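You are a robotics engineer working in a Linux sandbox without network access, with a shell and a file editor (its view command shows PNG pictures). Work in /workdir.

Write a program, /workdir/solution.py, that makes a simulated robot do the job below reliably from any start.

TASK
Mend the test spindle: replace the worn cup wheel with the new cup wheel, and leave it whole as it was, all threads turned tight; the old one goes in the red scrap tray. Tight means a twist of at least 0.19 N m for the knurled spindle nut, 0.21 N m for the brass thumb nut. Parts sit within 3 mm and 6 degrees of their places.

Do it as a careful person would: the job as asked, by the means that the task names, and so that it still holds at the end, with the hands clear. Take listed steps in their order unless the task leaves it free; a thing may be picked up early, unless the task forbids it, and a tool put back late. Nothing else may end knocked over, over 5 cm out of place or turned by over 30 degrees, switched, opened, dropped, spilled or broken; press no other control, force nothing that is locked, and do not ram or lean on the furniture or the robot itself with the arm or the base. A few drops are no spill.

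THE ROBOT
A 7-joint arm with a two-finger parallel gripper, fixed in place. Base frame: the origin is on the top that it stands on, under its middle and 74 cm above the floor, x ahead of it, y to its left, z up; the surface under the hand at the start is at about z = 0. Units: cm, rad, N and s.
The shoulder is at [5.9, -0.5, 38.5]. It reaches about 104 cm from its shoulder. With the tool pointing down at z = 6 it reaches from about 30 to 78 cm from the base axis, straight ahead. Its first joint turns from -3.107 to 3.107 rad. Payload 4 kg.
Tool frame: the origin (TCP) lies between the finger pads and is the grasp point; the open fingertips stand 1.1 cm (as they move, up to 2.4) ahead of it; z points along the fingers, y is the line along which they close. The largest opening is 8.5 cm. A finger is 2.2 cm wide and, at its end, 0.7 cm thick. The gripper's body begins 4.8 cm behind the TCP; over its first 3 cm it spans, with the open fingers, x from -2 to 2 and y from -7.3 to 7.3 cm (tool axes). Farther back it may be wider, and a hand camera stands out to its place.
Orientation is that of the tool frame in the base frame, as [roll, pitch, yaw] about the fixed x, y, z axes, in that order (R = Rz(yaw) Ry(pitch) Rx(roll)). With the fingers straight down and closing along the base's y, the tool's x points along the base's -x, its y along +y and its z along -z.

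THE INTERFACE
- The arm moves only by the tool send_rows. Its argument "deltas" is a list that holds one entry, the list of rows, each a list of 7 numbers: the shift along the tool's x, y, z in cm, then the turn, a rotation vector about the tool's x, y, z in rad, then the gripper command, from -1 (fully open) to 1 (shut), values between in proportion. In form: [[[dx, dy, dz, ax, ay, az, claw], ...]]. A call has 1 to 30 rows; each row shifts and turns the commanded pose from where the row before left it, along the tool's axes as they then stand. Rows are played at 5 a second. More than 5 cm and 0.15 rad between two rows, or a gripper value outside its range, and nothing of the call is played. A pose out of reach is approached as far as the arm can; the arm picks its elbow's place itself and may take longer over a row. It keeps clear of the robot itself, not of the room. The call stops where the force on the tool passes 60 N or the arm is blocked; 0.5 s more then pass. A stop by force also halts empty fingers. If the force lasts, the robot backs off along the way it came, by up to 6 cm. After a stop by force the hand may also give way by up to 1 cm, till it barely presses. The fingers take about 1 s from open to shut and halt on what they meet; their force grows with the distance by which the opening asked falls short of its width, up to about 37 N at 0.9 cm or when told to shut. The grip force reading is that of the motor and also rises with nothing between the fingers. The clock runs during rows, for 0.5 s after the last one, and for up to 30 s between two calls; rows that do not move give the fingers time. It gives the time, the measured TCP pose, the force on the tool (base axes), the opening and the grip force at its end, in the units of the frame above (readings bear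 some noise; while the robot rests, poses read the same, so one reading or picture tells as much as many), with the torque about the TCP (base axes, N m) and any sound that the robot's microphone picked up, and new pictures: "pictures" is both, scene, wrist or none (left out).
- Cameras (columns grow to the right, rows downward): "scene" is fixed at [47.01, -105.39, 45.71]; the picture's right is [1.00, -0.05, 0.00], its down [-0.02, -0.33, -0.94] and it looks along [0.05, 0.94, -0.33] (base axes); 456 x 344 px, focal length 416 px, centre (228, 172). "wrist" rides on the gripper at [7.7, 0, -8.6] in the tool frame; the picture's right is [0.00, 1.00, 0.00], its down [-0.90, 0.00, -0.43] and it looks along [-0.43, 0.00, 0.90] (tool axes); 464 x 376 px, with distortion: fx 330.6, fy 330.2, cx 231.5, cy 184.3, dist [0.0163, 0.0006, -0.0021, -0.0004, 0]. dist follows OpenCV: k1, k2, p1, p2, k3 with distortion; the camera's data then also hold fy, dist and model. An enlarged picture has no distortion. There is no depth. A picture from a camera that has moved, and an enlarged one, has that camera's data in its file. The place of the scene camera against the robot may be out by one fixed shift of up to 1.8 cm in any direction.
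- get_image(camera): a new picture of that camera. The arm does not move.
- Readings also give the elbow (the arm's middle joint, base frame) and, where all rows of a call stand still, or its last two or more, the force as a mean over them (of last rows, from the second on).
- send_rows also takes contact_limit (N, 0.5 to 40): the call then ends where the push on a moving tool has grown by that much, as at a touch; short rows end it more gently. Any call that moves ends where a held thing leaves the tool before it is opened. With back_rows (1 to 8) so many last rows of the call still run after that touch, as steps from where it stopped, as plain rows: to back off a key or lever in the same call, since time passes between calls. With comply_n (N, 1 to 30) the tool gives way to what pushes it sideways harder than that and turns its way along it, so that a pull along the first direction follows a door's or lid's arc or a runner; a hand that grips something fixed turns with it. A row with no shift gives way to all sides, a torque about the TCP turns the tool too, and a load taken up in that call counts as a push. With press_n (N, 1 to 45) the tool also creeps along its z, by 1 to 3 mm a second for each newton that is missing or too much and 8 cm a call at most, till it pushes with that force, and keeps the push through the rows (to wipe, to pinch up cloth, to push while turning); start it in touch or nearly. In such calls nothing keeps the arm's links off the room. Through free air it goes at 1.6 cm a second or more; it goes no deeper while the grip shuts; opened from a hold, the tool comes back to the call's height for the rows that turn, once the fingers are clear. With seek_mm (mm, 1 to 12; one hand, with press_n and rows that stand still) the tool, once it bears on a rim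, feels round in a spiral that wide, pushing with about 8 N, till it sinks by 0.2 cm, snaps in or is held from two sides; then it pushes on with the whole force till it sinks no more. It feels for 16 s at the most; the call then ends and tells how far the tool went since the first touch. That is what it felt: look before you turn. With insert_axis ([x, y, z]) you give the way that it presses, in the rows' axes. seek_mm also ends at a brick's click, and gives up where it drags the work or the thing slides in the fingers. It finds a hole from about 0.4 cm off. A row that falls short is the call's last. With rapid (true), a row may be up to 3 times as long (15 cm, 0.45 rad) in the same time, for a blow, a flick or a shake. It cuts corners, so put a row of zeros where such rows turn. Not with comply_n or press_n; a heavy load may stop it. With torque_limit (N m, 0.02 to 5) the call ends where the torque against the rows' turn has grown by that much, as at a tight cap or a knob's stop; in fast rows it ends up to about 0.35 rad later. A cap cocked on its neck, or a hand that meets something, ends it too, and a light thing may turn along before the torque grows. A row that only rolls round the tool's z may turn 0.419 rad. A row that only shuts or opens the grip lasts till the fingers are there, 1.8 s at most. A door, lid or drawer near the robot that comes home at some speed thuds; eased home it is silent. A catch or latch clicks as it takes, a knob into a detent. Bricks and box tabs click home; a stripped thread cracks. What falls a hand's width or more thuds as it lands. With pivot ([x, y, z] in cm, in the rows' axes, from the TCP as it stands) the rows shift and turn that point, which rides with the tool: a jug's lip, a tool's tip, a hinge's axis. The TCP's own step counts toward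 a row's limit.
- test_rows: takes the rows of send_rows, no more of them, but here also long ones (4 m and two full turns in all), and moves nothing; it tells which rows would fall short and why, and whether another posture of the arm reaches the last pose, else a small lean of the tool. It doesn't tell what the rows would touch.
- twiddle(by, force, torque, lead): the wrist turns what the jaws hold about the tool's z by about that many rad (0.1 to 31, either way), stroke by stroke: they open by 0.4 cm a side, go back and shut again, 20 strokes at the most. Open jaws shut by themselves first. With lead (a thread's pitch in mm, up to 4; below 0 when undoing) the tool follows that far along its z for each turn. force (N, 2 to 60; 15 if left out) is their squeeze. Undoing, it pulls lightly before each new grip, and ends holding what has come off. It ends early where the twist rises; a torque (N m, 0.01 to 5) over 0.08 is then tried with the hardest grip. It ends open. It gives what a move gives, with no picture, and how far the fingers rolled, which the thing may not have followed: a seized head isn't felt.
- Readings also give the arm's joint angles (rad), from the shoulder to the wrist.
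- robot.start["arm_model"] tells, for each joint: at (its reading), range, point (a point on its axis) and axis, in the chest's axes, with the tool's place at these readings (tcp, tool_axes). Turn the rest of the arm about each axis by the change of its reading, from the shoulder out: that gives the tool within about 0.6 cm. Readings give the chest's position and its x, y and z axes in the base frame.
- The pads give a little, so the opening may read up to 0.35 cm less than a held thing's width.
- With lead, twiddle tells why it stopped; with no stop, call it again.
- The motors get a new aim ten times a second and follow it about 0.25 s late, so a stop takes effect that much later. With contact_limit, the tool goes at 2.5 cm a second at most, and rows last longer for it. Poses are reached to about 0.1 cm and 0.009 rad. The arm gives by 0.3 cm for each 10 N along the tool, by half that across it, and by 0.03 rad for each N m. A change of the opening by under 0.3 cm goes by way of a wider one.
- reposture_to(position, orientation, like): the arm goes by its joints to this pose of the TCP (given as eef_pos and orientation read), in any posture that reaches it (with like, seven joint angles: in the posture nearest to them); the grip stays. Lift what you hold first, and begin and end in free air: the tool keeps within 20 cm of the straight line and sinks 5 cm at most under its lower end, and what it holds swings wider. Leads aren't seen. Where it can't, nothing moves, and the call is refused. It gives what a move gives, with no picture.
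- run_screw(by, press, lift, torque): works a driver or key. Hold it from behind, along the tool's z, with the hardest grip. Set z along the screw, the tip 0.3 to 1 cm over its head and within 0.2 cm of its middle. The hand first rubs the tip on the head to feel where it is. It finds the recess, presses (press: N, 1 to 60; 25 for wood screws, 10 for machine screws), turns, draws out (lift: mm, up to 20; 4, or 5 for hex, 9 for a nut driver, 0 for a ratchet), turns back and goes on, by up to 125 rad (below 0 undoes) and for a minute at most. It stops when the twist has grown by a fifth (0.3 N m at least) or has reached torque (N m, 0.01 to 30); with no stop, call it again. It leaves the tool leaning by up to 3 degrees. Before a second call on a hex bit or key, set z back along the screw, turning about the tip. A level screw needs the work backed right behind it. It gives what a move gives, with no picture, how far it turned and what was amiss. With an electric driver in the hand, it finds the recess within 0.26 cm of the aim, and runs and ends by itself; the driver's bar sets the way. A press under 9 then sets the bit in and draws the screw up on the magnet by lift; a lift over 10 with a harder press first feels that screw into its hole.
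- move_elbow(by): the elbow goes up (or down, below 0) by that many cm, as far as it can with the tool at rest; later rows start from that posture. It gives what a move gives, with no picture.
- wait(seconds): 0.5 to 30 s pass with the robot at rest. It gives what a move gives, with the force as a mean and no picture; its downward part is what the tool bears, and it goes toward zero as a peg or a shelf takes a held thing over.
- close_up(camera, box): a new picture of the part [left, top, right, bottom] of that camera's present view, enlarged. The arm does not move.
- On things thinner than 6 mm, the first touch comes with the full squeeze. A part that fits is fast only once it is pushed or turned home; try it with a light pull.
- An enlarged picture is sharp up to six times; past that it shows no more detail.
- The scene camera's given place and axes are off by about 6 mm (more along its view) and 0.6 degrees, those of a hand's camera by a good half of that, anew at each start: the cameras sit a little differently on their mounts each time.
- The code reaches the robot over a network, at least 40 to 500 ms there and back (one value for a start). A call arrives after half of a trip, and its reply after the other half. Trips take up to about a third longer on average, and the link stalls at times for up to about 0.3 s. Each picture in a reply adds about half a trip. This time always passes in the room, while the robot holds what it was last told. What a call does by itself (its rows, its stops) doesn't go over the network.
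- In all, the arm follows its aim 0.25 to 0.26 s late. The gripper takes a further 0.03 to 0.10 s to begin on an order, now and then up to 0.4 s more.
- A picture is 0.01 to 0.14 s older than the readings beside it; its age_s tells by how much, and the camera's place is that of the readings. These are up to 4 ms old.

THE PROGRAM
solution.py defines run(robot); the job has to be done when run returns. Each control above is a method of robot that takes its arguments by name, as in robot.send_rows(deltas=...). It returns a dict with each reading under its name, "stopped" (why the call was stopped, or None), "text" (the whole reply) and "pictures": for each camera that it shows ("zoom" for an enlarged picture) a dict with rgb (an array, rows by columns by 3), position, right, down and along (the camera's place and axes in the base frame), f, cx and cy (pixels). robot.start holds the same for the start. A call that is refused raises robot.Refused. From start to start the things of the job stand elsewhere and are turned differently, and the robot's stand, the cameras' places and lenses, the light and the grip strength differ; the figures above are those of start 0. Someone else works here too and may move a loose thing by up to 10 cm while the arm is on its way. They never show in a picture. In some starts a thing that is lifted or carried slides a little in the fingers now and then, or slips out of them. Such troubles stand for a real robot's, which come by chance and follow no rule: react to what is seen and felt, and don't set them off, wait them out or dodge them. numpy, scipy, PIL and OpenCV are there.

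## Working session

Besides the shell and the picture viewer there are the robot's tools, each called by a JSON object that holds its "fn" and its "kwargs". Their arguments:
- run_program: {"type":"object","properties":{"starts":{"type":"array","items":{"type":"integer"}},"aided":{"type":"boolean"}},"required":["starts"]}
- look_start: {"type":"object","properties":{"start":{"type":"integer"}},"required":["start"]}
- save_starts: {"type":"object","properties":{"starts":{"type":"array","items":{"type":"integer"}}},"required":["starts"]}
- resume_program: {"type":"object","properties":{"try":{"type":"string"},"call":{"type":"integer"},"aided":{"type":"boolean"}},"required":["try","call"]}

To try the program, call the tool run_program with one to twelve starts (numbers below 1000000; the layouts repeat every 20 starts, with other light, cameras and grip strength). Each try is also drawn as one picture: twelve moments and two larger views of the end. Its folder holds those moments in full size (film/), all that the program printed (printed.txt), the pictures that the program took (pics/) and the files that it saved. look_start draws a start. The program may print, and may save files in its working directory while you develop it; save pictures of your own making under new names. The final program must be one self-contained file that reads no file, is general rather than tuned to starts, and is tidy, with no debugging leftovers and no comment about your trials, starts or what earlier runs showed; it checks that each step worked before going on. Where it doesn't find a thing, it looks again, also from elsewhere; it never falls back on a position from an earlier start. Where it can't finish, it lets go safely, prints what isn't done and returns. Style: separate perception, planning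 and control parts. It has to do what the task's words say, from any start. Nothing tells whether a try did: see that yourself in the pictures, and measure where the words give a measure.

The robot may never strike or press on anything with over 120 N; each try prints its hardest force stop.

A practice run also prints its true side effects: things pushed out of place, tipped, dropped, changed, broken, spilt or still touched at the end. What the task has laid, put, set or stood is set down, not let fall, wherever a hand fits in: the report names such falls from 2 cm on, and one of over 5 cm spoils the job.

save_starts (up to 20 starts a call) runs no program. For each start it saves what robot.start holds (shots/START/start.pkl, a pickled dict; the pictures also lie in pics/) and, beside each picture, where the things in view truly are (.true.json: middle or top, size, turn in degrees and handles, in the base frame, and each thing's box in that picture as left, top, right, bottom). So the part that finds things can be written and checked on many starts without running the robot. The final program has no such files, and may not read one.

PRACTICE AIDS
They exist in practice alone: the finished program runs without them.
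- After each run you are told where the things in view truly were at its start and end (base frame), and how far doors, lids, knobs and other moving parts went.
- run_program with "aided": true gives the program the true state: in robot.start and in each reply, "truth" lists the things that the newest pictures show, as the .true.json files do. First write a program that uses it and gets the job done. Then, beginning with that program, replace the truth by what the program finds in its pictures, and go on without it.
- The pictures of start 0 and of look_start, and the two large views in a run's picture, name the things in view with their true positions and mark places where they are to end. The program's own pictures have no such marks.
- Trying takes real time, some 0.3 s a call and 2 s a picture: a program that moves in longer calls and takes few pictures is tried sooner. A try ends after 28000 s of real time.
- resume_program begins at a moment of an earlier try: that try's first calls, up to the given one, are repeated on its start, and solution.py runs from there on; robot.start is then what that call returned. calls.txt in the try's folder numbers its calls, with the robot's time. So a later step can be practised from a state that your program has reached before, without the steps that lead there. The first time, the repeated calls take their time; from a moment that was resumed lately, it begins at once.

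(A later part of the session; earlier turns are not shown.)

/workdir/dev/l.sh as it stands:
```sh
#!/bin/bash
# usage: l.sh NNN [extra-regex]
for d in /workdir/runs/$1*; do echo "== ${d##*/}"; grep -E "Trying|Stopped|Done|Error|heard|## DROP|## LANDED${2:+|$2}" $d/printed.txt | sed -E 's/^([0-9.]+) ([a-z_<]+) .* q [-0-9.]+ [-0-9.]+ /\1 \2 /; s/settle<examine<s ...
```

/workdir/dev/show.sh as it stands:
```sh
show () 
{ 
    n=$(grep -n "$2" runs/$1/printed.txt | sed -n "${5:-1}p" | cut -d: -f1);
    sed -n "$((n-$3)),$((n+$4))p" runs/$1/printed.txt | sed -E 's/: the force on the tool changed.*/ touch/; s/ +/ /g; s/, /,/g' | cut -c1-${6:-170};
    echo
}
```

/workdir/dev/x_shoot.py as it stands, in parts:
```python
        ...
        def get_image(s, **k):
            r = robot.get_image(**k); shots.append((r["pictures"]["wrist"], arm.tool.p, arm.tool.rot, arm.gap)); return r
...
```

{"fn": "run_program", "kwargs": {"starts": [35,36,37,38,39,40,41,42,43,44,45,46]}}

```text
start 35: the program ran to its end; ended at 1301 s after 535 calls; force stops 0; side effects: none; picture: runs/029_start35/film.png
truly, at the start (base frame, cm): new cup wheel middle [74.4, 20.3, 2.0], turned -51.0 degrees; wheel flange middle [48.0, 26.9, 8.5], turned 180.0 degrees; wheel hood middle [48.0, 25.4, 10.5], turned 180.0 degrees; knurled spindle nut middle [48.0, 26.9, 10.9], turned 180.0 degrees; brass thumb nut middle [39.8, 26.9, 13.9], turned 180.0 degrees; worn cup wheel middle [48.0, 26.9, 8.0], turned 180.0 degrees; scrap top [12.0, 25.4, 0.4], turned 180.0 degrees; spindle leaflet middle [39.0, -1.3, 13.3], turned 175.0 degrees
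truly, at the end (base frame, cm): new cup wheel middle [48.1, 26.9, 8.0], turned -23.0 degrees; wheel flange middle [48.0, 26.8, 8.5], turned -168.0 degrees; wheel hood middle [47.9, 25.3, 10.5], turned 180.0 degrees; knurled spindle nut middle [48.0, 26.9, 10.9], turned -54.0 degrees; brass thumb nut middle [39.8, 26.9, 13.9], turned -32.0 degrees; worn cup wheel middle [14.4, 27.9, 2.4], turned -45.0 degrees; scrap top [12.0, 25.4, 0.4], turned 180.0 degrees; spindle leaflet middle [39.0, -1.3, 13.3], turned 175.0 degrees

start 36: the program ran to its end; ended at 1162 s after 502 calls; force stops 0; side effects: none; picture: runs/029_start36/film.png
truly, at the start (base frame, cm): new cup wheel middle [71.8, -34.5, 2.0], turned -171.0 degrees; wheel flange middle [48.0, -23.1, 8.5], turned 180.0 degrees; wheel hood middle [48.0, -24.6, 10.5], turned 180.0 degrees; knurled spindle nut middle [48.0, -23.1, 10.9], turned 180.0 degrees; brass thumb nut middle [39.8, -23.1, 13.9], turned 180.0 degrees; worn cup wheel middle [48.0, -23.1, 8.0], turned 180.0 degrees; scrap top [12.0, -24.6, 0.4], turned 180.0 degrees; spindle leaflet middle [41.9, -48.2, 13.3], turned 170.0 degrees; red scrap tray middle [12.0, -24.6, 1.5], turned 180.0 degrees
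truly, at the end (base frame, cm): new cup wheel middle [48.0, -23.1, 8.0], turned -75.0 degrees; wheel flange middle [48.0, -23.2, 8.5], turned -88.0 degrees; wheel hood middle [48.1, -24.6, 10.5], turned -180.0 degrees; knurled spindle nut middle [48.0, -23.1, 10.9], turned 109.0 degrees; brass thumb nut middle [39.8, -23.1, 13.9], turned 49.0 degrees; worn cup wheel middle [12.0, -24.8, 2.4], turned 46.0 degrees; spindle leaflet middle [41.9, -48.2, 13.3], turned 170.0 degrees

start 37: the program ran to its end; ended at 1225 s after 502 calls; force stops 0; side effects: none; picture: runs/029_start37/film.png
truly, at the start (base frame, cm): new cup wheel middle [13.6, 28.1, 2.0], turned 34.0 degrees; wheel flange middle [39.0, -6.3, 8.5], turned -45.0 degrees; wheel hood middle [40.0, -5.2, 10.5], turned -45.0 degrees; knurled spindle nut middle [39.0, -6.3, 10.9], turned -45.0 degrees; brass thumb nut middle [44.8, -12.1, 13.9], turned -45.0 degrees; worn cup wheel middle [39.0, -6.3, 8.0], turned -45.0 degrees; scrap top [65.5, -30.7, 0.4], turned -45.0 degrees; welded test plate middle [42.5, -39.5, 0.7], turned -41.0 degrees
truly, at the end (base frame, cm): new cup wheel middle [39.0, -6.3, 8.0], turned -10.0 degrees; wheel flange middle [38.9, -6.3, 8.5], turned -59.0 degrees; wheel hood middle [40.0, -5.3, 10.5], turned -45.0 degrees; knurled spindle nut middle [39.0, -6.3, 10.9], turned 39.0 degrees; brass thumb nut middle [44.8, -12.1, 13.9], turned -163.0 degrees; worn cup wheel middle [65.5, -30.5, 2.4], turned 0.0 degrees; spindle leaflet middle [63.5, 9.9, 13.3], turned -60.0 degrees

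start 38: the program ran to its end; ended at 1129 s after 483 calls; force stops 0; side effects: none; picture: runs/029_start38/film.png
truly, at the start (base frame, cm): new cup wheel middle [31.3, 20.4, 2.0], turned 80.0 degrees; wheel flange middle [46.0, -13.4, 8.5], turned -45.0 degrees; wheel hood middle [47.1, -12.3, 10.5], turned -45.0 degrees; knurled spindle nut middle [46.0, -13.4, 10.9], turned -45.0 degrees; brass thumb nut middle [51.8, -19.2, 13.9], turned -45.0 degrees; worn cup wheel middle [46.0, -13.4, 8.0], turned -45.0 degrees; scrap top [72.5, -37.8, 0.4], turned -45.0 degrees; welded test plate middle [49.6, -46.6, 0.7], turned -41.0 degrees
truly, at the end (base frame, cm): new cup wheel middle [46.0, -13.4, 8.0], turned -84.0 degrees; wheel flange middle [46.0, -13.3, 8.5], turned -63.0 degrees; wheel hood middle [47.0, -12.3, 10.5], turned -45.0 degrees; knurled spindle nut middle [46.0, -13.4, 10.9], turned -176.0 degrees; brass thumb nut middle [51.8, -19.2, 13.9], turned -162.0 degrees; worn cup wheel middle [71.6, -37.2, 2.4], turned -92.0 degrees; spindle leaflet middle [68.5, 6.3, 13.3], turned -52.0 degrees

start 39: the program ran to its end; ended at 1049 s after 468 calls; force stops 0; side effects: none; picture: runs/029_start39/film.png
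truly, at the start (base frame, cm): new cup wheel middle [73.5, -25.9, 2.0], turned -94.0 degrees; wheel hood middle [48.0, -24.6, 10.5], turned 180.0 degrees; brass thumb nut middle [39.8, -23.1, 13.9], turned 180.0 degrees; worn cup wheel middle [48.0, -23.1, 8.0], turned 180.0 degrees; scrap top [12.0, -24.6, 0.4], turned 180.0 degrees
truly, at the end (base frame, cm): new cup wheel middle [48.0, -23.1, 8.0], turned -154.0 degrees; wheel hood middle [48.1, -24.6, 10.5], turned 180.0 degrees; brass thumb nut middle [39.8, -23.1, 13.9], turned 31.0 degrees; worn cup wheel middle [12.1, -24.8, 2.4], turned 45.0 degrees; scrap top [12.0, -24.6, 0.4], turned 180.0 degrees; spindle leaflet middle [56.1, -52.7, 13.3], turned 168.0 degrees

start 40: the program ran to its end; ended at 1100 s after 499 calls; force stops 0; side effects: none; picture: runs/029_start40/film.png
truly, at the start (base frame, cm): new cup wheel middle [37.1, 10.9, 2.0], turned -85.0 degrees; wheel flange middle [46.0, -13.4, 8.5], turned -45.0 degrees; wheel hood middle [47.1, -12.3, 10.5], turned -45.0 degrees; knurled spindle nut middle [46.0, -13.4, 10.9], turned -45.0 degrees; brass thumb nut middle [51.8, -19.2, 13.9], turned -45.0 degrees; worn cup wheel middle [46.0, -13.4, 8.0], turned -45.0 degrees; scrap top [72.5, -37.8, 0.4], turned -45.0 degrees; welded test plate middle [49.6, -46.6, 0.7], turned -41.0 degrees
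truly, at the end (base frame, cm): new cup wheel middle [46.1, -13.3, 8.0], turned -14.0 degrees; wheel flange middle [46.0, -13.4, 8.5], turned -110.0 degrees; wheel hood middle [47.0, -12.3, 10.5], turned -45.0 degrees; knurled spindle nut middle [46.0, -13.4, 10.9], turned -150.0 degrees; brass thumb nut middle [51.8, -19.2, 13.9], turned 153.0 degrees; worn cup wheel middle [71.6, -36.9, 2.4], turned -89.0 degrees; scrap top [72.5, -37.8, 0.4], turned -45.0 degrees; spindle leaflet middle [60.5, 15.7, 13.3], turned -45.0 degrees

start 41: the program ran to its end; ended at 1068 s after 466 calls; force stops 0; side effects: none; picture: runs/029_start41/film.png
truly, at the start (base frame, cm): new cup wheel middle [73.6, -25.6, 2.0], turned 79.0 degrees; wheel flange middle [48.0, -23.1, 8.5], turned 180.0 degrees; wheel hood middle [48.0, -24.6, 10.5], turned 180.0 degrees; knurled spindle nut middle [48.0, -23.1, 10.9], turned 180.0 degrees; brass thumb nut middle [39.8, -23.1, 13.9], turned 180.0 degrees; worn cup wheel middle [48.0, -23.1, 8.0], turned 180.0 degrees; scrap top [12.0, -24.6, 0.4], turned 180.0 degrees; red scrap tray middle [12.0, -24.6, 1.5], turned 180.0 degrees
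truly, at the end (base frame, cm): new cup wheel middle [47.9, -23.1, 8.0], turned 154.0 degrees; wheel flange middle [48.0, -23.1, 8.5], turned -149.0 degrees; wheel hood middle [48.0, -24.6, 10.5], turned -180.0 degrees; knurled spindle nut middle [48.0, -23.1, 10.9], turned -101.0 degrees; brass thumb nut middle [39.8, -23.1, 13.9], turned 34.0 degrees; worn cup wheel middle [12.0, -24.8, 2.4], turned 46.0 degrees; scrap top [12.0, -24.6, 0.4], turned 180.0 degrees; spindle leaflet middle [53.5, -49.3, 13.3], turned 176.0 degrees

start 42: the program ran to its end; ended at 1167 s after 452 calls; force stops 0; side effects: none; picture: runs/029_start42/film.png
truly, at the start (base frame, cm): new cup wheel middle [75.2, 31.2, 2.0], turned -159.0 degrees; wheel flange middle [48.0, 26.9, 8.5], turned 180.0 degrees; wheel hood middle [48.0, 25.4, 10.5], turned 180.0 degrees; knurled spindle nut middle [48.0, 26.9, 10.9], turned 180.0 degrees; brass thumb nut middle [39.8, 26.9, 13.9], turned 180.0 degrees; worn cup wheel middle [48.0, 26.9, 8.0], turned 180.0 degrees; scrap top [12.0, 25.4, 0.4], turned 180.0 degrees; spindle leaflet middle [57.2, -3.3, 13.3], turned -163.0 degrees
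truly, at the end (base frame, cm): new cup wheel middle [47.9, 26.9, 8.0], turned 95.0 degrees; wheel flange middle [48.0, 26.9, 8.5], turned -153.0 degrees; wheel hood middle [48.0, 25.4, 10.5], turned 180.0 degrees; knurled spindle nut middle [48.0, 26.9, 10.9], turned 127.0 degrees; brass thumb nut middle [39.8, 26.9, 13.9], turned -72.0 degrees; worn cup wheel middle [14.5, 27.8, 2.4], turned -46.0 degrees; scrap top [12.0, 25.4, 0.4], turned 180.0 degrees; spindle leaflet middle [57.2, -3.3, 13.3], turned -163.0 degrees

start 43: the program ran to its end; ended at 1048 s after 470 calls; force stops 0; side effects: none; picture: runs/029_start43/film.png
truly, at the start (base frame, cm): new cup wheel middle [78.1, -17.9, 2.0], turned 69.0 degrees; wheel flange middle [48.0, -23.1, 8.5], turned 180.0 degrees; wheel hood middle [48.0, -24.6, 10.5], turned 180.0 degrees; brass thumb nut middle [39.8, -23.1, 13.9], turned 180.0 degrees; worn cup wheel middle [48.0, -23.1, 8.0], turned 180.0 degrees; scrap top [12.0, -24.6, 0.4], turned 180.0 degrees
truly, at the end (base frame, cm): new cup wheel middle [48.0, -23.1, 8.0], turned 174.0 degrees; wheel flange middle [48.0, -23.1, 8.5], turned -148.0 degrees; wheel hood middle [48.1, -24.6, 10.5], turned -180.0 degrees; brass thumb nut middle [39.8, -23.1, 13.9], turned 48.0 degrees; worn cup wheel middle [12.1, -25.0, 2.4], turned 46.0 degrees; scrap top [12.0, -24.6, 0.4], turned 180.0 degrees; spindle leaflet middle [37.1, -56.1, 13.3], turned 176.0 degrees

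start 44: the program ran to its end; ended at 1118 s after 482 calls; force stops 0; side effects: none; picture: runs/029_start44/film.png
truly, at the start (base frame, cm): new cup wheel middle [72.8, 22.0, 2.0], turned -125.0 degrees; wheel flange middle [48.0, 26.9, 8.5], turned 180.0 degrees; wheel hood middle [48.0, 25.4, 10.5], turned 180.0 degrees; knurled spindle nut middle [48.0, 26.9, 10.9], turned 180.0 degrees; brass thumb nut middle [39.8, 26.9, 13.9], turned 180.0 degrees; worn cup wheel middle [48.0, 26.9, 8.0], turned 180.0 degrees; scrap top [12.0, 25.4, 0.4], turned 180.0 degrees; welded test plate middle [22.0, 47.9, 0.7], turned -176.0 degrees; red scrap tray middle [12.0, 25.4, 1.5], turned 180.0 degrees
truly, at the end (base frame, cm): new cup wheel middle [48.0, 26.9, 8.0], turned -170.0 degrees; wheel flange middle [47.9, 27.0, 8.5], turned -153.0 degrees; wheel hood middle [48.0, 25.4, 10.5], turned 180.0 degrees; knurled spindle nut middle [48.0, 26.9, 10.9], turned -63.0 degrees; brass thumb nut middle [39.8, 26.9, 13.9], turned -75.0 degrees; worn cup wheel middle [14.5, 27.9, 2.4], turned -45.0 degrees; scrap top [12.0, 25.4, 0.4], turned 180.0 degrees; spindle leaflet middle [53.0, -1.9, 13.3], turned -178.0 degrees

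start 45: the program ran to its end; ended at 1084 s after 458 calls; force stops 0; side effects: none; picture: runs/029_start45/film.png
truly, at the start (base frame, cm): new cup wheel middle [73.4, -34.2, 2.0], turned 53.0 degrees; wheel flange middle [53.0, -23.1, 8.5], turned 180.0 degrees; wheel hood middle [53.0, -24.6, 10.5], turned 180.0 degrees; brass thumb nut middle [44.8, -23.1, 13.9], turned 180.0 degrees; worn cup wheel middle [53.0, -23.1, 8.0], turned 180.0 degrees; scrap top [17.0, -24.6, 0.4], turned 180.0 degrees
truly, at the end (base frame, cm): new cup wheel middle [53.1, -23.1, 8.0], turned 127.0 degrees; wheel flange middle [53.0, -23.0, 8.5], turned 155.0 degrees; wheel hood middle [53.0, -24.7, 10.5], turned -180.0 degrees; brass thumb nut middle [44.8, -23.1, 13.9], turned 94.0 degrees; worn cup wheel middle [17.0, -24.9, 2.4], turned 44.0 degrees; scrap top [17.0, -24.6, 0.4], turned 180.0 degrees

start 46: the program ran to its end; ended at 1070 s after 473 calls; force stops 0; side effects: none; picture: runs/029_start46/film.png
truly, at the start (base frame, cm): new cup wheel middle [79.2, -21.7, 2.0], turned 45.0 degrees; wheel flange middle [48.0, -23.1, 8.5], turned 180.0 degrees; wheel hood middle [48.0, -24.6, 10.5], turned 180.0 degrees; brass thumb nut middle [39.8, -23.1, 13.9], turned 180.0 degrees; worn cup wheel middle [48.0, -23.1, 8.0], turned 180.0 degrees; scrap top [12.0, -24.6, 0.4], turned 180.0 degrees; spindle leaflet middle [34.3, -58.3, 13.3], turned -176.0 degrees; red scrap tray middle [12.0, -24.6, 1.5], turned 180.0 degrees
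truly, at the end (base frame, cm): new cup wheel middle [48.0, -23.2, 8.0], turned 136.0 degrees; wheel flange middle [48.1, -23.1, 8.5], turned 77.0 degrees; wheel hood middle [47.9, -24.6, 10.5], turned 180.0 degrees; brass thumb nut middle [39.8, -23.1, 13.9], turned 44.0 degrees; worn cup wheel middle [12.1, -25.2, 2.4], turned 44.0 degrees
```

```bash
cd /workdir && bash dev/l.sh 029
```

```text
== 029_start35
Trying again: the new cup wheel slipped out of the fingers.
Trying again: the brass thumb nut slipped out of the fingers.
Trying again: the fingers did not shut on the brass thumb nut.
Done
== 029_start36
Trying again: the new cup wheel is not where it was seen.
Trying again: the wheel hood slipped out of the fingers.
Done
== 029_start37
Trying again: the wheel flange slipped out of the fingers.
Trying again: a move ended early (stopped in row 6 touch
929.9 move<carry<travel heard: thud stopped in row 19: the held thing left the tool; the commanded pose is now the measured one
Done
== 029_start38
Trying again: the wheel hood is not where it was seen.
Done
== 029_start39
Done
== 029_start40
521.1 move<carry<travel heard: thud stopped in row 10: the held thing left the tool; the commanded pose is now the measured one
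Trying again: the new cup wheel slipped out of the fingers.
Trying again: a move ended early (stopped in row 3 touch
Done
== 029_start41
Done
== 029_start42
Done
== 029_start43
Trying again: the wheel hood is not where it was seen.
Done
== 029_start44
Trying again: the wheel flange slipped out of the fingers.
Done
== 029_start45
Done
== 029_start46
Done
```

```bash
cd /workdir && . dev/show.sh; show 029_start37 "a move ended early" 10 14; show 029_start40 "a move ended early" 16 6
```

```text
880.1 move<travel<reach_for [32.16,-25.01,15.05] [-3.136,-0.002,0.79] F [0.3,0.44,-0.11] M -0.01 gap 5.04 q -0.375 1.133
881.4 set_gap<reach_for<pick<fetch [32.17,-25.02,15.06] [-3.138,-0.002,0.79] F [0.06,0.06,0.09] M 0.0 gap 3.92 q -0.375 1.133
 #360 confirm confirm<reach_for<pick<fetch<fit wheel hood 0.95 [ 32.17 -24.95 0.05] tilt 0.1 head 135.1
883.1 move<reach_for<pick [32.22,-24.91,13.52] [3.136,-0.003,0.789] F [0.13,-0.46,-0.59] M 0.01 gap 3.92 q -0.339 1.103
885.2 probe<reach_for<pick [32.21,-25.0,10.51] [3.138,-0.003,0.789] F [-0.3,-0.3,-0.7] M 0.0 gap 3.92 q -0.269 1.065
886.8 set_gap<close_on<pick<fetch [32.21,-25.0,10.54] [3.138,-0.003,0.789] F [-0.5,0.24,0.55] M -0.05 gap 2.4 q -0.271 1.065
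 #364 confirm confirm<see_grip<take_hold<pick<fetch<fit wheel hood 0.87 [ 32.23 -24.98 0.09] tilt 0.2 head 134.9
888.5 probe<pick<fetch [32.16,-24.98,11.62] [3.136,-0.003,0.789] F [1.0,1.1,-2.9] M 0.02 gap 2.4 q -0.295 1.079
892.6 move<carry<travel [31.19,-18.3,12.22] [3.138,-0.002,0.791] F [0.4,-0.4,-3.8] M -0.01 gap 2.16 q -0.234 0.932 stopped in row 6 touch
894.1 probe<carry<travel [31.23,-18.36,13.54] [3.136,-0.003,0.789] F [0.0,0.0,-3.4] M 0.03 gap 2.16 q -0.279 0.953
Trying again: a move ended early (stopped in row 6 touch
899.6 move<carry<travel [29.92,-25.57,12.18] [3.136,-0.002,0.789] F [0.1,-0.4,1.8] M 0.02 gap 2.12 q -0.295 1.131 stopped in row 7 touch
901.0 probe<carry<travel [29.79,-25.55,13.49] [3.136,-0.002,0.789] F [0.1,0.5,-3.2] M 0.01 gap 2.12 q -0.33 1.152
910.3 move<carry<travel [45.44,-28.01,12.18] [-3.14,0.004,0.791] F [-1.72,0.99,5.07] M 0.01 gap 2.12 q -0.344 1.063 stopped in row 12 touch
911.8 probe<carry<travel [45.41,-28.02,13.69] [-3.14,0.004,0.791] F [0.9,-1.1,-2.8] M -0.01 gap 2.12 q -0.358 1.075
929.9 move<carry<travel [49.24,3.74,29.7] [3.141,0.002,0.791] F [-0.4,0.3,0.3] M 0.0 gap 0.0 q -0.466 0.487 heard: thud stopped in row 19: the held thing left the tool; t
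931.6 set_gap<mind_grip<carry<travel [49.24,3.73,29.71] [3.141,0.002,0.791] F [0.12,0.04,-0.01] M 0.04 gap 3.85 q -0.466 0.487
934.7 back_off<free_hand [49.35,3.61,34.7] [3.14,0.002,0.791] F [-0.38,0.06,0.13] M 0.03 gap 3.85 q -0.48 0.522
937.4 move<travel<overlook [49.23,3.68,35.99] [-3.138,0.002,0.087] F [-0.02,-0.03,0.0] M -0.02 gap 3.85 q -0.319 -0.106
939.1 set_gap<overlook<search<pick [49.23,3.68,35.97] [-3.138,0.002,0.087] F [0.15,0.08,-0.13] M 0.01 gap 8.53 q -0.321 -0.106
949.6 move<travel<overlook [49.23,3.68,35.97] [-3.138,0.002,0.087] F [-0.08,0.11,-0.23] M 0.02 gap 8.53 q -0.321 -0.106
953.4 move<travel<overlook [48.85,3.19,29.69] [-3.142,0.004,1.374] F [-0.14,-0.15,0.21] M -0.05 gap 8.53 q -0.613 1.007
955.6 move<travel<overlook [48.83,3.17,26.97] [-3.142,0.004,1.374] F [0.1,-0.04,-0.22] M -0.01 gap 8.53 q -0.592 0.983
961.4 move<travel<overlook [48.91,3.15,29.68] [-3.138,0.002,-1.225] F [-0.08,0.06,-0.13] M 0.02 gap 8.53 q 0.014 -1.285
963.5 move<travel<overlook [48.75,3.07,26.98] [-3.138,0.003,-1.225] F [0.27,0.22,0.02] M -0.01 gap 8.53 q 0.016 -1.281

799.9 roll<tighten<screw_on<fit [46.04,-13.37,12.75] [-3.136,0.004,-2.342] F [-0.78,-2.54,2.18] M 0.31 gap 3.48 q 0.485 -1.475
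801.1 set_gap<screw_on<fit [46.05,-13.23,12.65] [-3.136,0.004,-2.351] F [-0.04,-0.29,0.51] M 0.01 gap 5.03 q 0.485 -1.482
804.1 back_off<fit [46.0,-13.26,17.87] [-3.136,0.004,-2.351] F [0.1,-0.2,0.07] M 0.02 gap 5.03 q 0.572 -1.553
 #353 confirm confirm<locate<fit knurled spindle nut 0.93 [ 46.06 -13.36 9.78] tilt 0.7 head -45.0
## step fit the wheel hood
810.9 move<travel<reach_for [33.12,-27.01,15.6] [3.14,0.005,0.794] F [-0.42,-0.09,0.16] M 0.03 gap 5.03 q -0.326 1.223
812.1 move<travel<reach_for [33.13,-26.95,15.01] [3.14,0.005,0.792] F [-0.25,0.0,-0.01] M 0.03 gap 5.03 q -0.318 1.215
813.3 set_gap<reach_for<pick<fetch [33.08,-26.89,15.05] [-3.138,-0.002,0.792] F [0.06,-0.04,0.03] M 0.02 gap 3.93 q -0.326 1.223
 #357 confirm confirm<reach_for<pick<fetch<fit wheel hood 0.95 [ 33.06 -26.88 0.02] tilt 0.2 head 135.0
814.8 move<reach_for<pick [33.12,-27.03,13.58] [-3.138,-0.002,0.784] F [-0.01,-0.13,-0.26] M 0.03 gap 3.93 q -0.3 1.204
816.6 probe<reach_for<pick [33.01,-26.89,10.39] [-3.138,-0.002,0.786] F [0.7,-0.4,-0.6] M -0.01 gap 3.93 q -0.246 1.171
818.0 set_gap<close_on<pick<fetch [32.97,-26.89,10.43] [-3.14,-0.002,0.784] F [0.27,-0.13,0.73] M -0.02 gap 2.4 q -0.246 1.169
 #361 confirm confirm<see_grip<take_hold<pick<fetch<fit wheel hood 0.88 [ 32.99 -26.81 0.07] tilt 0.2 head 135.1
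819.5 probe<pick<fetch [33.03,-26.93,11.66] [-3.138,-0.004,0.784] F [-0.4,-1.0,-3.0] M 0.0 gap 2.4 q -0.271 1.183
821.4 move<carry<travel [34.09,-25.8,12.24] [-3.138,-0.002,0.786] F [-0.2,1.1,1.2] M -0.02 gap 2.4 q -0.274 1.154 stopped in row 3 touch
822.8 probe<carry<travel [34.22,-25.83,13.56] [-3.138,-0.002,0.784] F [-0.1,-0.7,-4.4] M -0.01 gap 2.4 q -0.297 1.166
Trying again: a move ended early (stopped in row 3 touch
828.2 move<carry<travel [35.09,-33.22,12.22] [-3.138,-0.002,0.784] F [-0.5,0.3,-0.9] M -0.03 gap 2.4 q -0.309 1.295 stopped in row 7 touch
829.6 probe<carry<travel [35.04,-33.25,13.74] [-3.138,-0.002,0.784] F [-0.7,0.3,-3.2] M 0.0 gap 2.4 q -0.325 1.309
832.0 move<carry<travel [37.14,-33.76,15.25] [-3.138,-0.002,0.786] F [-0.2,-0.4,0.6] M -0.01 gap 0.0 q -0.34 1.307 stopped in row 3: the held thing left the tool; the com
833.6 set_gap<mind_grip<carry<travel [37.14,-33.77,15.26] [-3.138,-0.002,0.786] F [-0.13,0.25,0.11] M 0.0 gap 3.87 q -0.34 1.307
836.6 back_off<free_hand [37.06,-33.65,20.31] [-3.138,-0.002,0.786] F [-0.01,0.34,0.23] M -0.06 gap 3.87 q -0.38 1.344
840.4 move<travel<overlook [37.17,-33.73,36.07] [3.138,0.002,-0.829] F [-0.15,0.02,0.31] M -0.01 gap 3.87 q 0.0 -0.005
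```

```bash
cd /workdir && . dev/show.sh; show 029_start35 "did not shut" 16 12
```

```text
Trying again: the brass thumb nut slipped out of the fingers.
1039.4 back_off<free_hand [32.15,29.64,14.11] [-3.14,0.0,2.309] F [-0.16,-0.14,0.12] M 0.0 gap 4.28 q -0.293 1.129
1043.3 move<travel<overlook [32.49,29.62,36.08] [-3.141,-0.003,0.846] F [0.14,0.03,0.34] M 0.02 gap 4.28 q -0.056 -0.007
1045.1 set_gap<overlook<search<pick [32.49,29.62,36.05] [-3.141,-0.003,0.846] F [0.04,-0.1,-0.1] M 0.02 gap 8.54 q -0.056 -0.007
1047.8 move<travel<overlook [32.32,29.54,36.04] [-3.141,-0.003,0.846] F [0.38,-0.27,-0.12] M -0.02 gap 8.54 q -0.058 -0.01
1051.9 move<travel<overlook [30.42,29.59,26.96] [-3.14,0.0,2.178] F [-0.06,-0.2,0.12] M 0.0 gap 8.54 q -0.3 1.162
1058.0 move<travel<overlook [30.51,29.68,26.98] [-3.138,0.002,-0.417] F [-0.21,-0.04,0.11] M 0.02 gap 8.54 q 0.302 -1.154
 #431 settle settle<examine<search<pick<fetch<fit brass thumb nut 0.96 [30.63 29.67 0.34] tilt 2.9 head -0.0
1065.8 move<travel<reach_for [30.65,29.66,14.23] [-3.136,0.002,2.827] F [0.21,0.21,-0.12] M 0.01 gap 8.54 q -0.539 1.347
1069.7 move<travel<reach_for [30.58,29.73,7.47] [-3.136,0.002,2.827] F [0.08,0.09,0.0] M 0.02 gap 8.54 q -0.379 1.225
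1071.5 set_gap<reach_for<pick<fetch [30.58,29.73,7.47] [-3.136,0.002,2.827] F [0.17,0.0,-0.15] M -0.02 gap 4.26 q -0.379 1.225
 #435 confirm confirm<reach_for<pick<fetch<fit brass thumb nut 0.93 [30.67 29.79 0.12] tilt 0.4 head 0.0
1073.5 move<reach_for<pick [30.6,29.71,5.92] [3.14,0.005,2.827] F [0.11,0.26,-0.29] M -0.01 gap 4.26 q -0.325 1.19
1075.5 probe<reach_for<pick [30.57,29.66,2.94] [3.14,0.004,2.827] F [-0.3,0.6,0.2] M 0.0 gap 4.26 q -0.241 1.141
1077.3 set_gap<close_on<pick<fetch [30.58,29.67,2.96] [3.14,0.005,2.827] F [0.04,-0.04,-0.12] M 0.04 gap 0.0 q -0.241 1.141
1079.2 set_gap<close_on<pick<fetch [30.58,29.67,2.96] [3.14,0.005,2.827] F [-0.05,0.11,-0.19] M -0.01 gap 4.29 q -0.241 1.141
Trying again: the fingers did not shut on the brass thumb nut.
1082.4 back_off<free_hand [30.58,29.84,7.91] [3.14,0.005,2.827] F [0.08,0.21,0.11] M -0.02 gap 4.29 q -0.384 1.216
1087.2 move<travel<overlook [30.73,29.6,35.99] [-3.14,-0.003,0.879] F [-0.33,0.08,0.59] M -0.01 gap 4.29 q -0.248 -0.058
1089.0 set_gap<overlook<search<pick [30.74,29.6,35.96] [-3.14,-0.003,0.879] F [-0.09,-0.21,0.23] M 0.0 gap 8.52 q -0.248 -0.058
1091.9 move<travel<overlook [30.74,29.78,36.04] [-3.14,-0.003,0.881] F [-0.25,0.29,0.45] M 0.0 gap 8.52 q -0.248 -0.061
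1096.2 move<travel<overlook [31.62,39.46,27.02] [-3.137,0.002,2.293] F [0.2,0.24,-0.11] M -0.01 gap 8.52 q -0.497 1.033
1102.2 move<travel<overlook [31.7,39.16,27.04] [-3.138,0.002,-0.311] F [-0.06,0.02,0.47] M 0.0 gap 8.52 q 0.15 -1.216
 #449 settle settle<examine<search<pick<fetch<fit brass thumb nut 0.96 [31.6 39.29 0.31] tilt 0.6 head 0.0
1108.3 move<travel<reach_for [31.77,39.43,7.62] [-3.14,0.004,1.715] F [0.14,0.31,-0.19] M 0.01 gap 8.52 q -0.318 0.319
1110.1 set_gap<reach_for<pick<fetch [31.76,39.42,7.61] [-3.14,0.004,1.714] F [-0.07,-0.14,-0.21] M 0.04 gap 4.26 q -0.318 0.319
 #452 confirm confirm<reach_for<pick<fetch<fit brass thumb nut 0.9 [31.59 39.34 0.16] tilt 0.6 head 0.0
1112.1 move<reach_for<pick [31.58,39.36,5.99] [-3.14,0.014,1.714] F [0.3,0.27,-0.9] M 0.0 gap 4.26 q -0.293 0.302
1114.2 probe<reach_for<pick [31.5,39.14,2.98] [-3.14,0.014,1.714] F [0.6,0.3,0.2] M -0.01 gap 4.26 q -0.258 0.281
```

```bash
cd /workdir && grep -nE " (888|892|894)\.[0-9]" runs/029_start37/calls.txt | cut -c1-150; grep -nE " (819|821|822)\.[0-9]" runs/029_start40/calls.txt | cut -c1-150; head -3 runs/029_start40/calls.txt | cut -c1-200; cat dev/x_shoot.py | head -30; . dev/show.sh; show 029_start36 "hood slipped" 6 1; show 029_start44 "slipped" 5 0;  show 029_start35 "wheel slipped" 5 0
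```

```text
365:365 888.5 s send_rows
366:366 892.6 s send_rows
367:367 894.1 s send_rows
362:362 819.5 s send_rows
363:363 821.4 s send_rows
364:364 822.8 s send_rows
1 0.1 s get_image
2 6.5 s reposture_to
3 6.5 s get_image


def _after(self, part):
    import pickle
    robot, arm = self.arm.robot, self.arm
    if arm.gap > 0.5:
        print("## still held"); return
    self.part = None
    self.back_off(5)
    def true():
        for cam in ("wrist", "scene"):
            for t in robot.get_image(camera=cam)["truth"]:
                if t["name"] == part.name: return t
    self.overlook(part.middle)
    t = true()
    print("## LANDED", t)
    if t is None: raise Failure("lost")
    mid = np.array([v for k, v in t.items() if k.startswith("centre")][0], float)
    print("## local", self.station.frame.inverse().apply(mid))
    shots = []
    class Spy:
        def get_image(s, **k):
            r = robot.get_image(**k); shots.append((r["pictures"]["wrist"], arm.tool.p, arm.tool.rot, arm.gap)); return r
        def close_up(s, **k):
            r = robot.close_up(**k); shots.append((r["pictures"]["zoom"], arm.tool.p, arm.tool.rot, arm.gap)); return r
    self.eyes.robot = Spy()
    self.eyes.look(); self.eyes.look(mid, 1.3 * part.shape.radius + 1)
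    for roll in (1.3, -1.3):
        self.overlook(mid, 27, roll)
        self.eyes.look(); self.eyes.look(mid, 1.3 * part.shape.radius + 4)
858.7 probe<reach_for<pick [50.07,-0.12,10.54] [-3.138,0.0,-1.566] F [-0.5,1.0,-0.4] M 0.01 gap 3.9 q 0.278 -1.211
860.1 set_gap<close_on<pick<fetch [50.04,-0.11,10.55] [-3.138,0.0,-1.566] F [0.16,-0.03,0.47] M -0.02 gap 2.38 q 0.278 -1.21
 #365 confirm confirm<see_grip<take_hold<pick<fetch<fit wheel hood 0.85 [50.04 -0.12 0.07] tilt 0.1 head -0.1
861.5 probe<pick<fetch [50.0,-0.21,11.51] [-3.138,-0.002,-1.566] F [-0.2,0.3,-2.4] M -0.01 gap 2.38 q 0.29 -1.216
864.2 move<carry<travel [49.63,-3.23,13.57] [3.14,0.005,-1.566] F [-0.2,0.3,0.1] M -0.02 gap 0.02 q 0.304 -1.164 stopped in row 4: the held thing left the tool; the comma
865.9 set_gap<mind_grip<carry<travel [49.63,-3.21,13.58] [3.14,0.005,-1.566] F [0.21,0.12,-0.2] M -0.03 gap 3.87 q 0.304 -1.162
Trying again: the wheel hood slipped out of the fingers.
868.9 back_off<free_hand [49.65,-3.3,18.68] [3.14,0.005,-1.566] F [-0.13,-0.07,-0.28] M 0.0 gap 3.87 q 0.354 -1.204

461.5 probe<reach_for<pick [47.99,26.95,10.44] [3.14,-0.002,0.263] F [0.0,0.2,0.1] M 0.01 gap 4.11 q -0.332 -0.646
463.0 set_gap<close_on<pick<take_off [48.01,26.94,10.49] [3.14,-0.002,0.263] F [-0.11,-0.01,0.41] M 0.04 gap 2.47 q -0.332 -0.648
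 #201 confirm confirm<see_grip<take_hold<pick<take_off wheel flange 0.85 [48.02 26.97 7.32] tilt 0.3 head -179.8
465.9 probe<pick<take_off [48.01,26.89,12.59] [3.14,-0.002,0.263] F [1.2,-0.6,0.0] M -0.23 gap 1.13 q -0.344 -0.628 stopped in row 9 touch
467.4 set_gap<mind_grip<pick<take_off [48.02,26.91,12.61] [3.14,-0.002,0.263] F [-0.01,-0.25,-0.16] M -0.05 gap 4.12 q -0.344 -0.628
Trying again: the wheel flange slipped out of the fingers.

610.8 set_gap<close_on<pick<fetch [70.16,19.45,4.03] [-3.136,0.007,1.794] F [0.17,0.05,0.13] M 0.0 gap 1.31 q -0.641 1.196
 #240 confirm confirm<see_grip<take_hold<pick<fetch<fit new cup wheel 0.77 [74.33 20.33 0.1 ] tilt 0.6 head 0.4
612.9 probe<pick<fetch [70.13,19.34,5.1] [-3.129,0.007,1.794] F [0.3,0.0,-3.8] M 0.02 gap 1.31 q -0.644 1.203
617.1 move<carry<travel [65.38,23.17,7.44] [3.142,0.007,1.386] F [0.6,1.2,0.8] M 0.02 gap 0.0 q -0.585 0.667 stopped in row 5: the held thing left the tool; the commanded
618.7 set_gap<mind_grip<carry<travel [65.39,23.15,7.46] [3.142,0.007,1.386] F [-0.18,0.16,0.16] M 0.01 gap 2.87 q -0.585 0.667
Trying again: the new cup wheel slipped out of the fingers.
```

```bash
cd /workdir && cat > solution.py <<'EOF'
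import numpy as np
from PIL import Image
def run(robot):
    ims=[]
    for cam in ("wrist","scene"):
        r=robot.get_image(camera=cam)
        ims.append(r["pictures"][cam]["rgb"][:344])
        print([t for t in r["truth"] if "hood" in t["name"]])
    r=robot.wait(seconds=1); print(r["text"][:400])
    Image.fromarray(np.hstack(ims).astype(np.uint8)).save("both.png")
EOF
```

```text
(no output)
```

{"fn": "resume_program", "kwargs": {"try": "029_start37", "call": 366, "aided": true}}

```text
start 37: the program ran to its end; ended at 895 s after 3 calls; force stops 0; side effects: ts hood is still touched; picture: runs/030_start37/film.png
truly, at the start (base frame, cm): new cup wheel middle [13.6, 28.1, 2.0], turned 34.0 degrees; wheel flange middle [39.0, -6.3, 8.5], turned -45.0 degrees; wheel hood middle [40.0, -5.2, 10.5], turned -45.0 degrees; knurled spindle nut middle [39.0, -6.3, 10.9], turned -45.0 degrees; brass thumb nut middle [44.8, -12.1, 13.9], turned -45.0 degrees; worn cup wheel middle [39.0, -6.3, 8.0], turned -45.0 degrees; scrap top [65.5, -30.7, 0.4], turned -45.0 degrees; welded test plate middle [42.5, -39.5, 0.7], turned -41.0 degrees
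truly, at the end (base frame, cm): new cup wheel middle [39.0, -6.3, 8.0], turned -10.0 degrees; wheel flange middle [38.9, -6.3, 8.5], turned -59.0 degrees; wheel hood middle [31.2, -18.3, 5.2], turned 136.0 degrees; knurled spindle nut middle [39.0, -6.3, 10.9], turned 39.0 degrees; brass thumb nut middle [52.0, -19.5, 0.9], turned -177.0 degrees; worn cup wheel middle [65.5, -30.5, 2.4], turned 0.0 degrees; welded test plate middle [42.5, -39.5, 0.7], turned -41.0 degrees; red scrap tray middle [65.5, -30.7, 1.5], turned -45.0 degrees; spindle leaflet middle [63.5, 9.9, 13.3], turned -60.0 degrees
[{'name': 'wheel hood', 'centre': [31.2, -18.3, 5.2], 'size': [19.0, 9.2, 10.3], 'yaw': 137.0, 'tilt': 0, 'foot_top_z': [0.0, 10.3]}]
[{'name': 'wheel hood', 'centre': [31.2, -18.3, 5.2], 'size': [19.0, 9.2, 10.3], 'yaw': 137.0, 'tilt': 0, 'foot_top_z': [0.0, 10.3]}]
clock: 894.9
eef_pos: [31.2, -18.3, 12.21]
orientation: [3.136, -0.004, 0.789]
force: [-0.7, 0.4, -1.3]
mean force: [-0.38, 0.11, -0.43]
moment: [-0.01, 0.01, -0.02]
finger_gap: 2.15
grip_force: 39.9
joint angles: [-0.81, 0.602, -0.236, 2.3, 0.49, 0.279, 0.932]
elbow: [22.08, -17.47, 73.42]
chest position: [0.01, 0.01, 38.47]
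chest axes: [[1.0, 0.0, 0.0], [0.0, 1.0, 0.0], [0.0, 0.0, 1.0]]
```

{"fn": "resume_program", "kwargs": {"try": "029_start40", "call": 363, "aided": true}}

```text
start 40: the program ran to its end; ended at 823 s after 3 calls; force stops 0; side effects: ts hood is still touched; picture: runs/031_start40/film.png
truly, at the start (base frame, cm): new cup wheel middle [37.1, 10.9, 2.0], turned -85.0 degrees; wheel flange middle [46.0, -13.4, 8.5], turned -45.0 degrees; wheel hood middle [47.1, -12.3, 10.5], turned -45.0 degrees; knurled spindle nut middle [46.0, -13.4, 10.9], turned -45.0 degrees; brass thumb nut middle [51.8, -19.2, 13.9], turned -45.0 degrees; worn cup wheel middle [46.0, -13.4, 8.0], turned -45.0 degrees; scrap top [72.5, -37.8, 0.4], turned -45.0 degrees; welded test plate middle [49.6, -46.6, 0.7], turned -41.0 degrees
truly, at the end (base frame, cm): new cup wheel middle [46.1, -13.3, 8.0], turned -14.0 degrees; wheel flange middle [46.0, -13.4, 8.5], turned -110.0 degrees; wheel hood middle [33.7, -26.3, 5.2], turned 137.0 degrees; knurled spindle nut middle [46.0, -13.4, 10.9], turned -150.0 degrees; brass thumb nut middle [59.0, -26.5, 0.9], turned 177.0 degrees; worn cup wheel middle [71.6, -36.9, 2.4], turned -89.0 degrees; scrap top [72.5, -37.8, 0.4], turned -45.0 degrees; welded test plate middle [49.6, -46.6, 0.7], turned -41.0 degrees; red scrap tray middle [72.5, -37.8, 1.5], turned -45.0 degrees
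[{'name': 'wheel hood', 'centre': [33.7, -26.3, 5.2], 'size': [19.0, 9.2, 10.3], 'yaw': 137.0, 'tilt': 0, 'foot_top_z': [0.0, 10.3]}]
[{'name': 'wheel hood', 'centre': [33.7, -26.3, 5.2], 'size': [19.0, 9.2, 10.3], 'yaw': 137.0, 'tilt': 0, 'foot_top_z': [0.0, 10.3]}]
clock: 823.3
eef_pos: [34.11, -25.82, 12.23]
orientation: [-3.14, -0.002, 0.786]
force: [-1.0, 0.4, 2.8]
mean force: [-0.65, 0.88, 2.38]
moment: [-0.07, -0.11, -0.05]
finger_gap: 2.38
grip_force: 38.8
joint angles: [-0.944, 0.677, -0.274, 2.066, 0.394, 0.449, 1.154]
elbow: [20.86, -21.59, 71.49]
chest position: [-0.01, 0.02, 38.47]
chest axes: [[1.0, 0.0, 0.0], [0.0, 1.0, 0.0], [0.0, 0.0, 1.0]]
```

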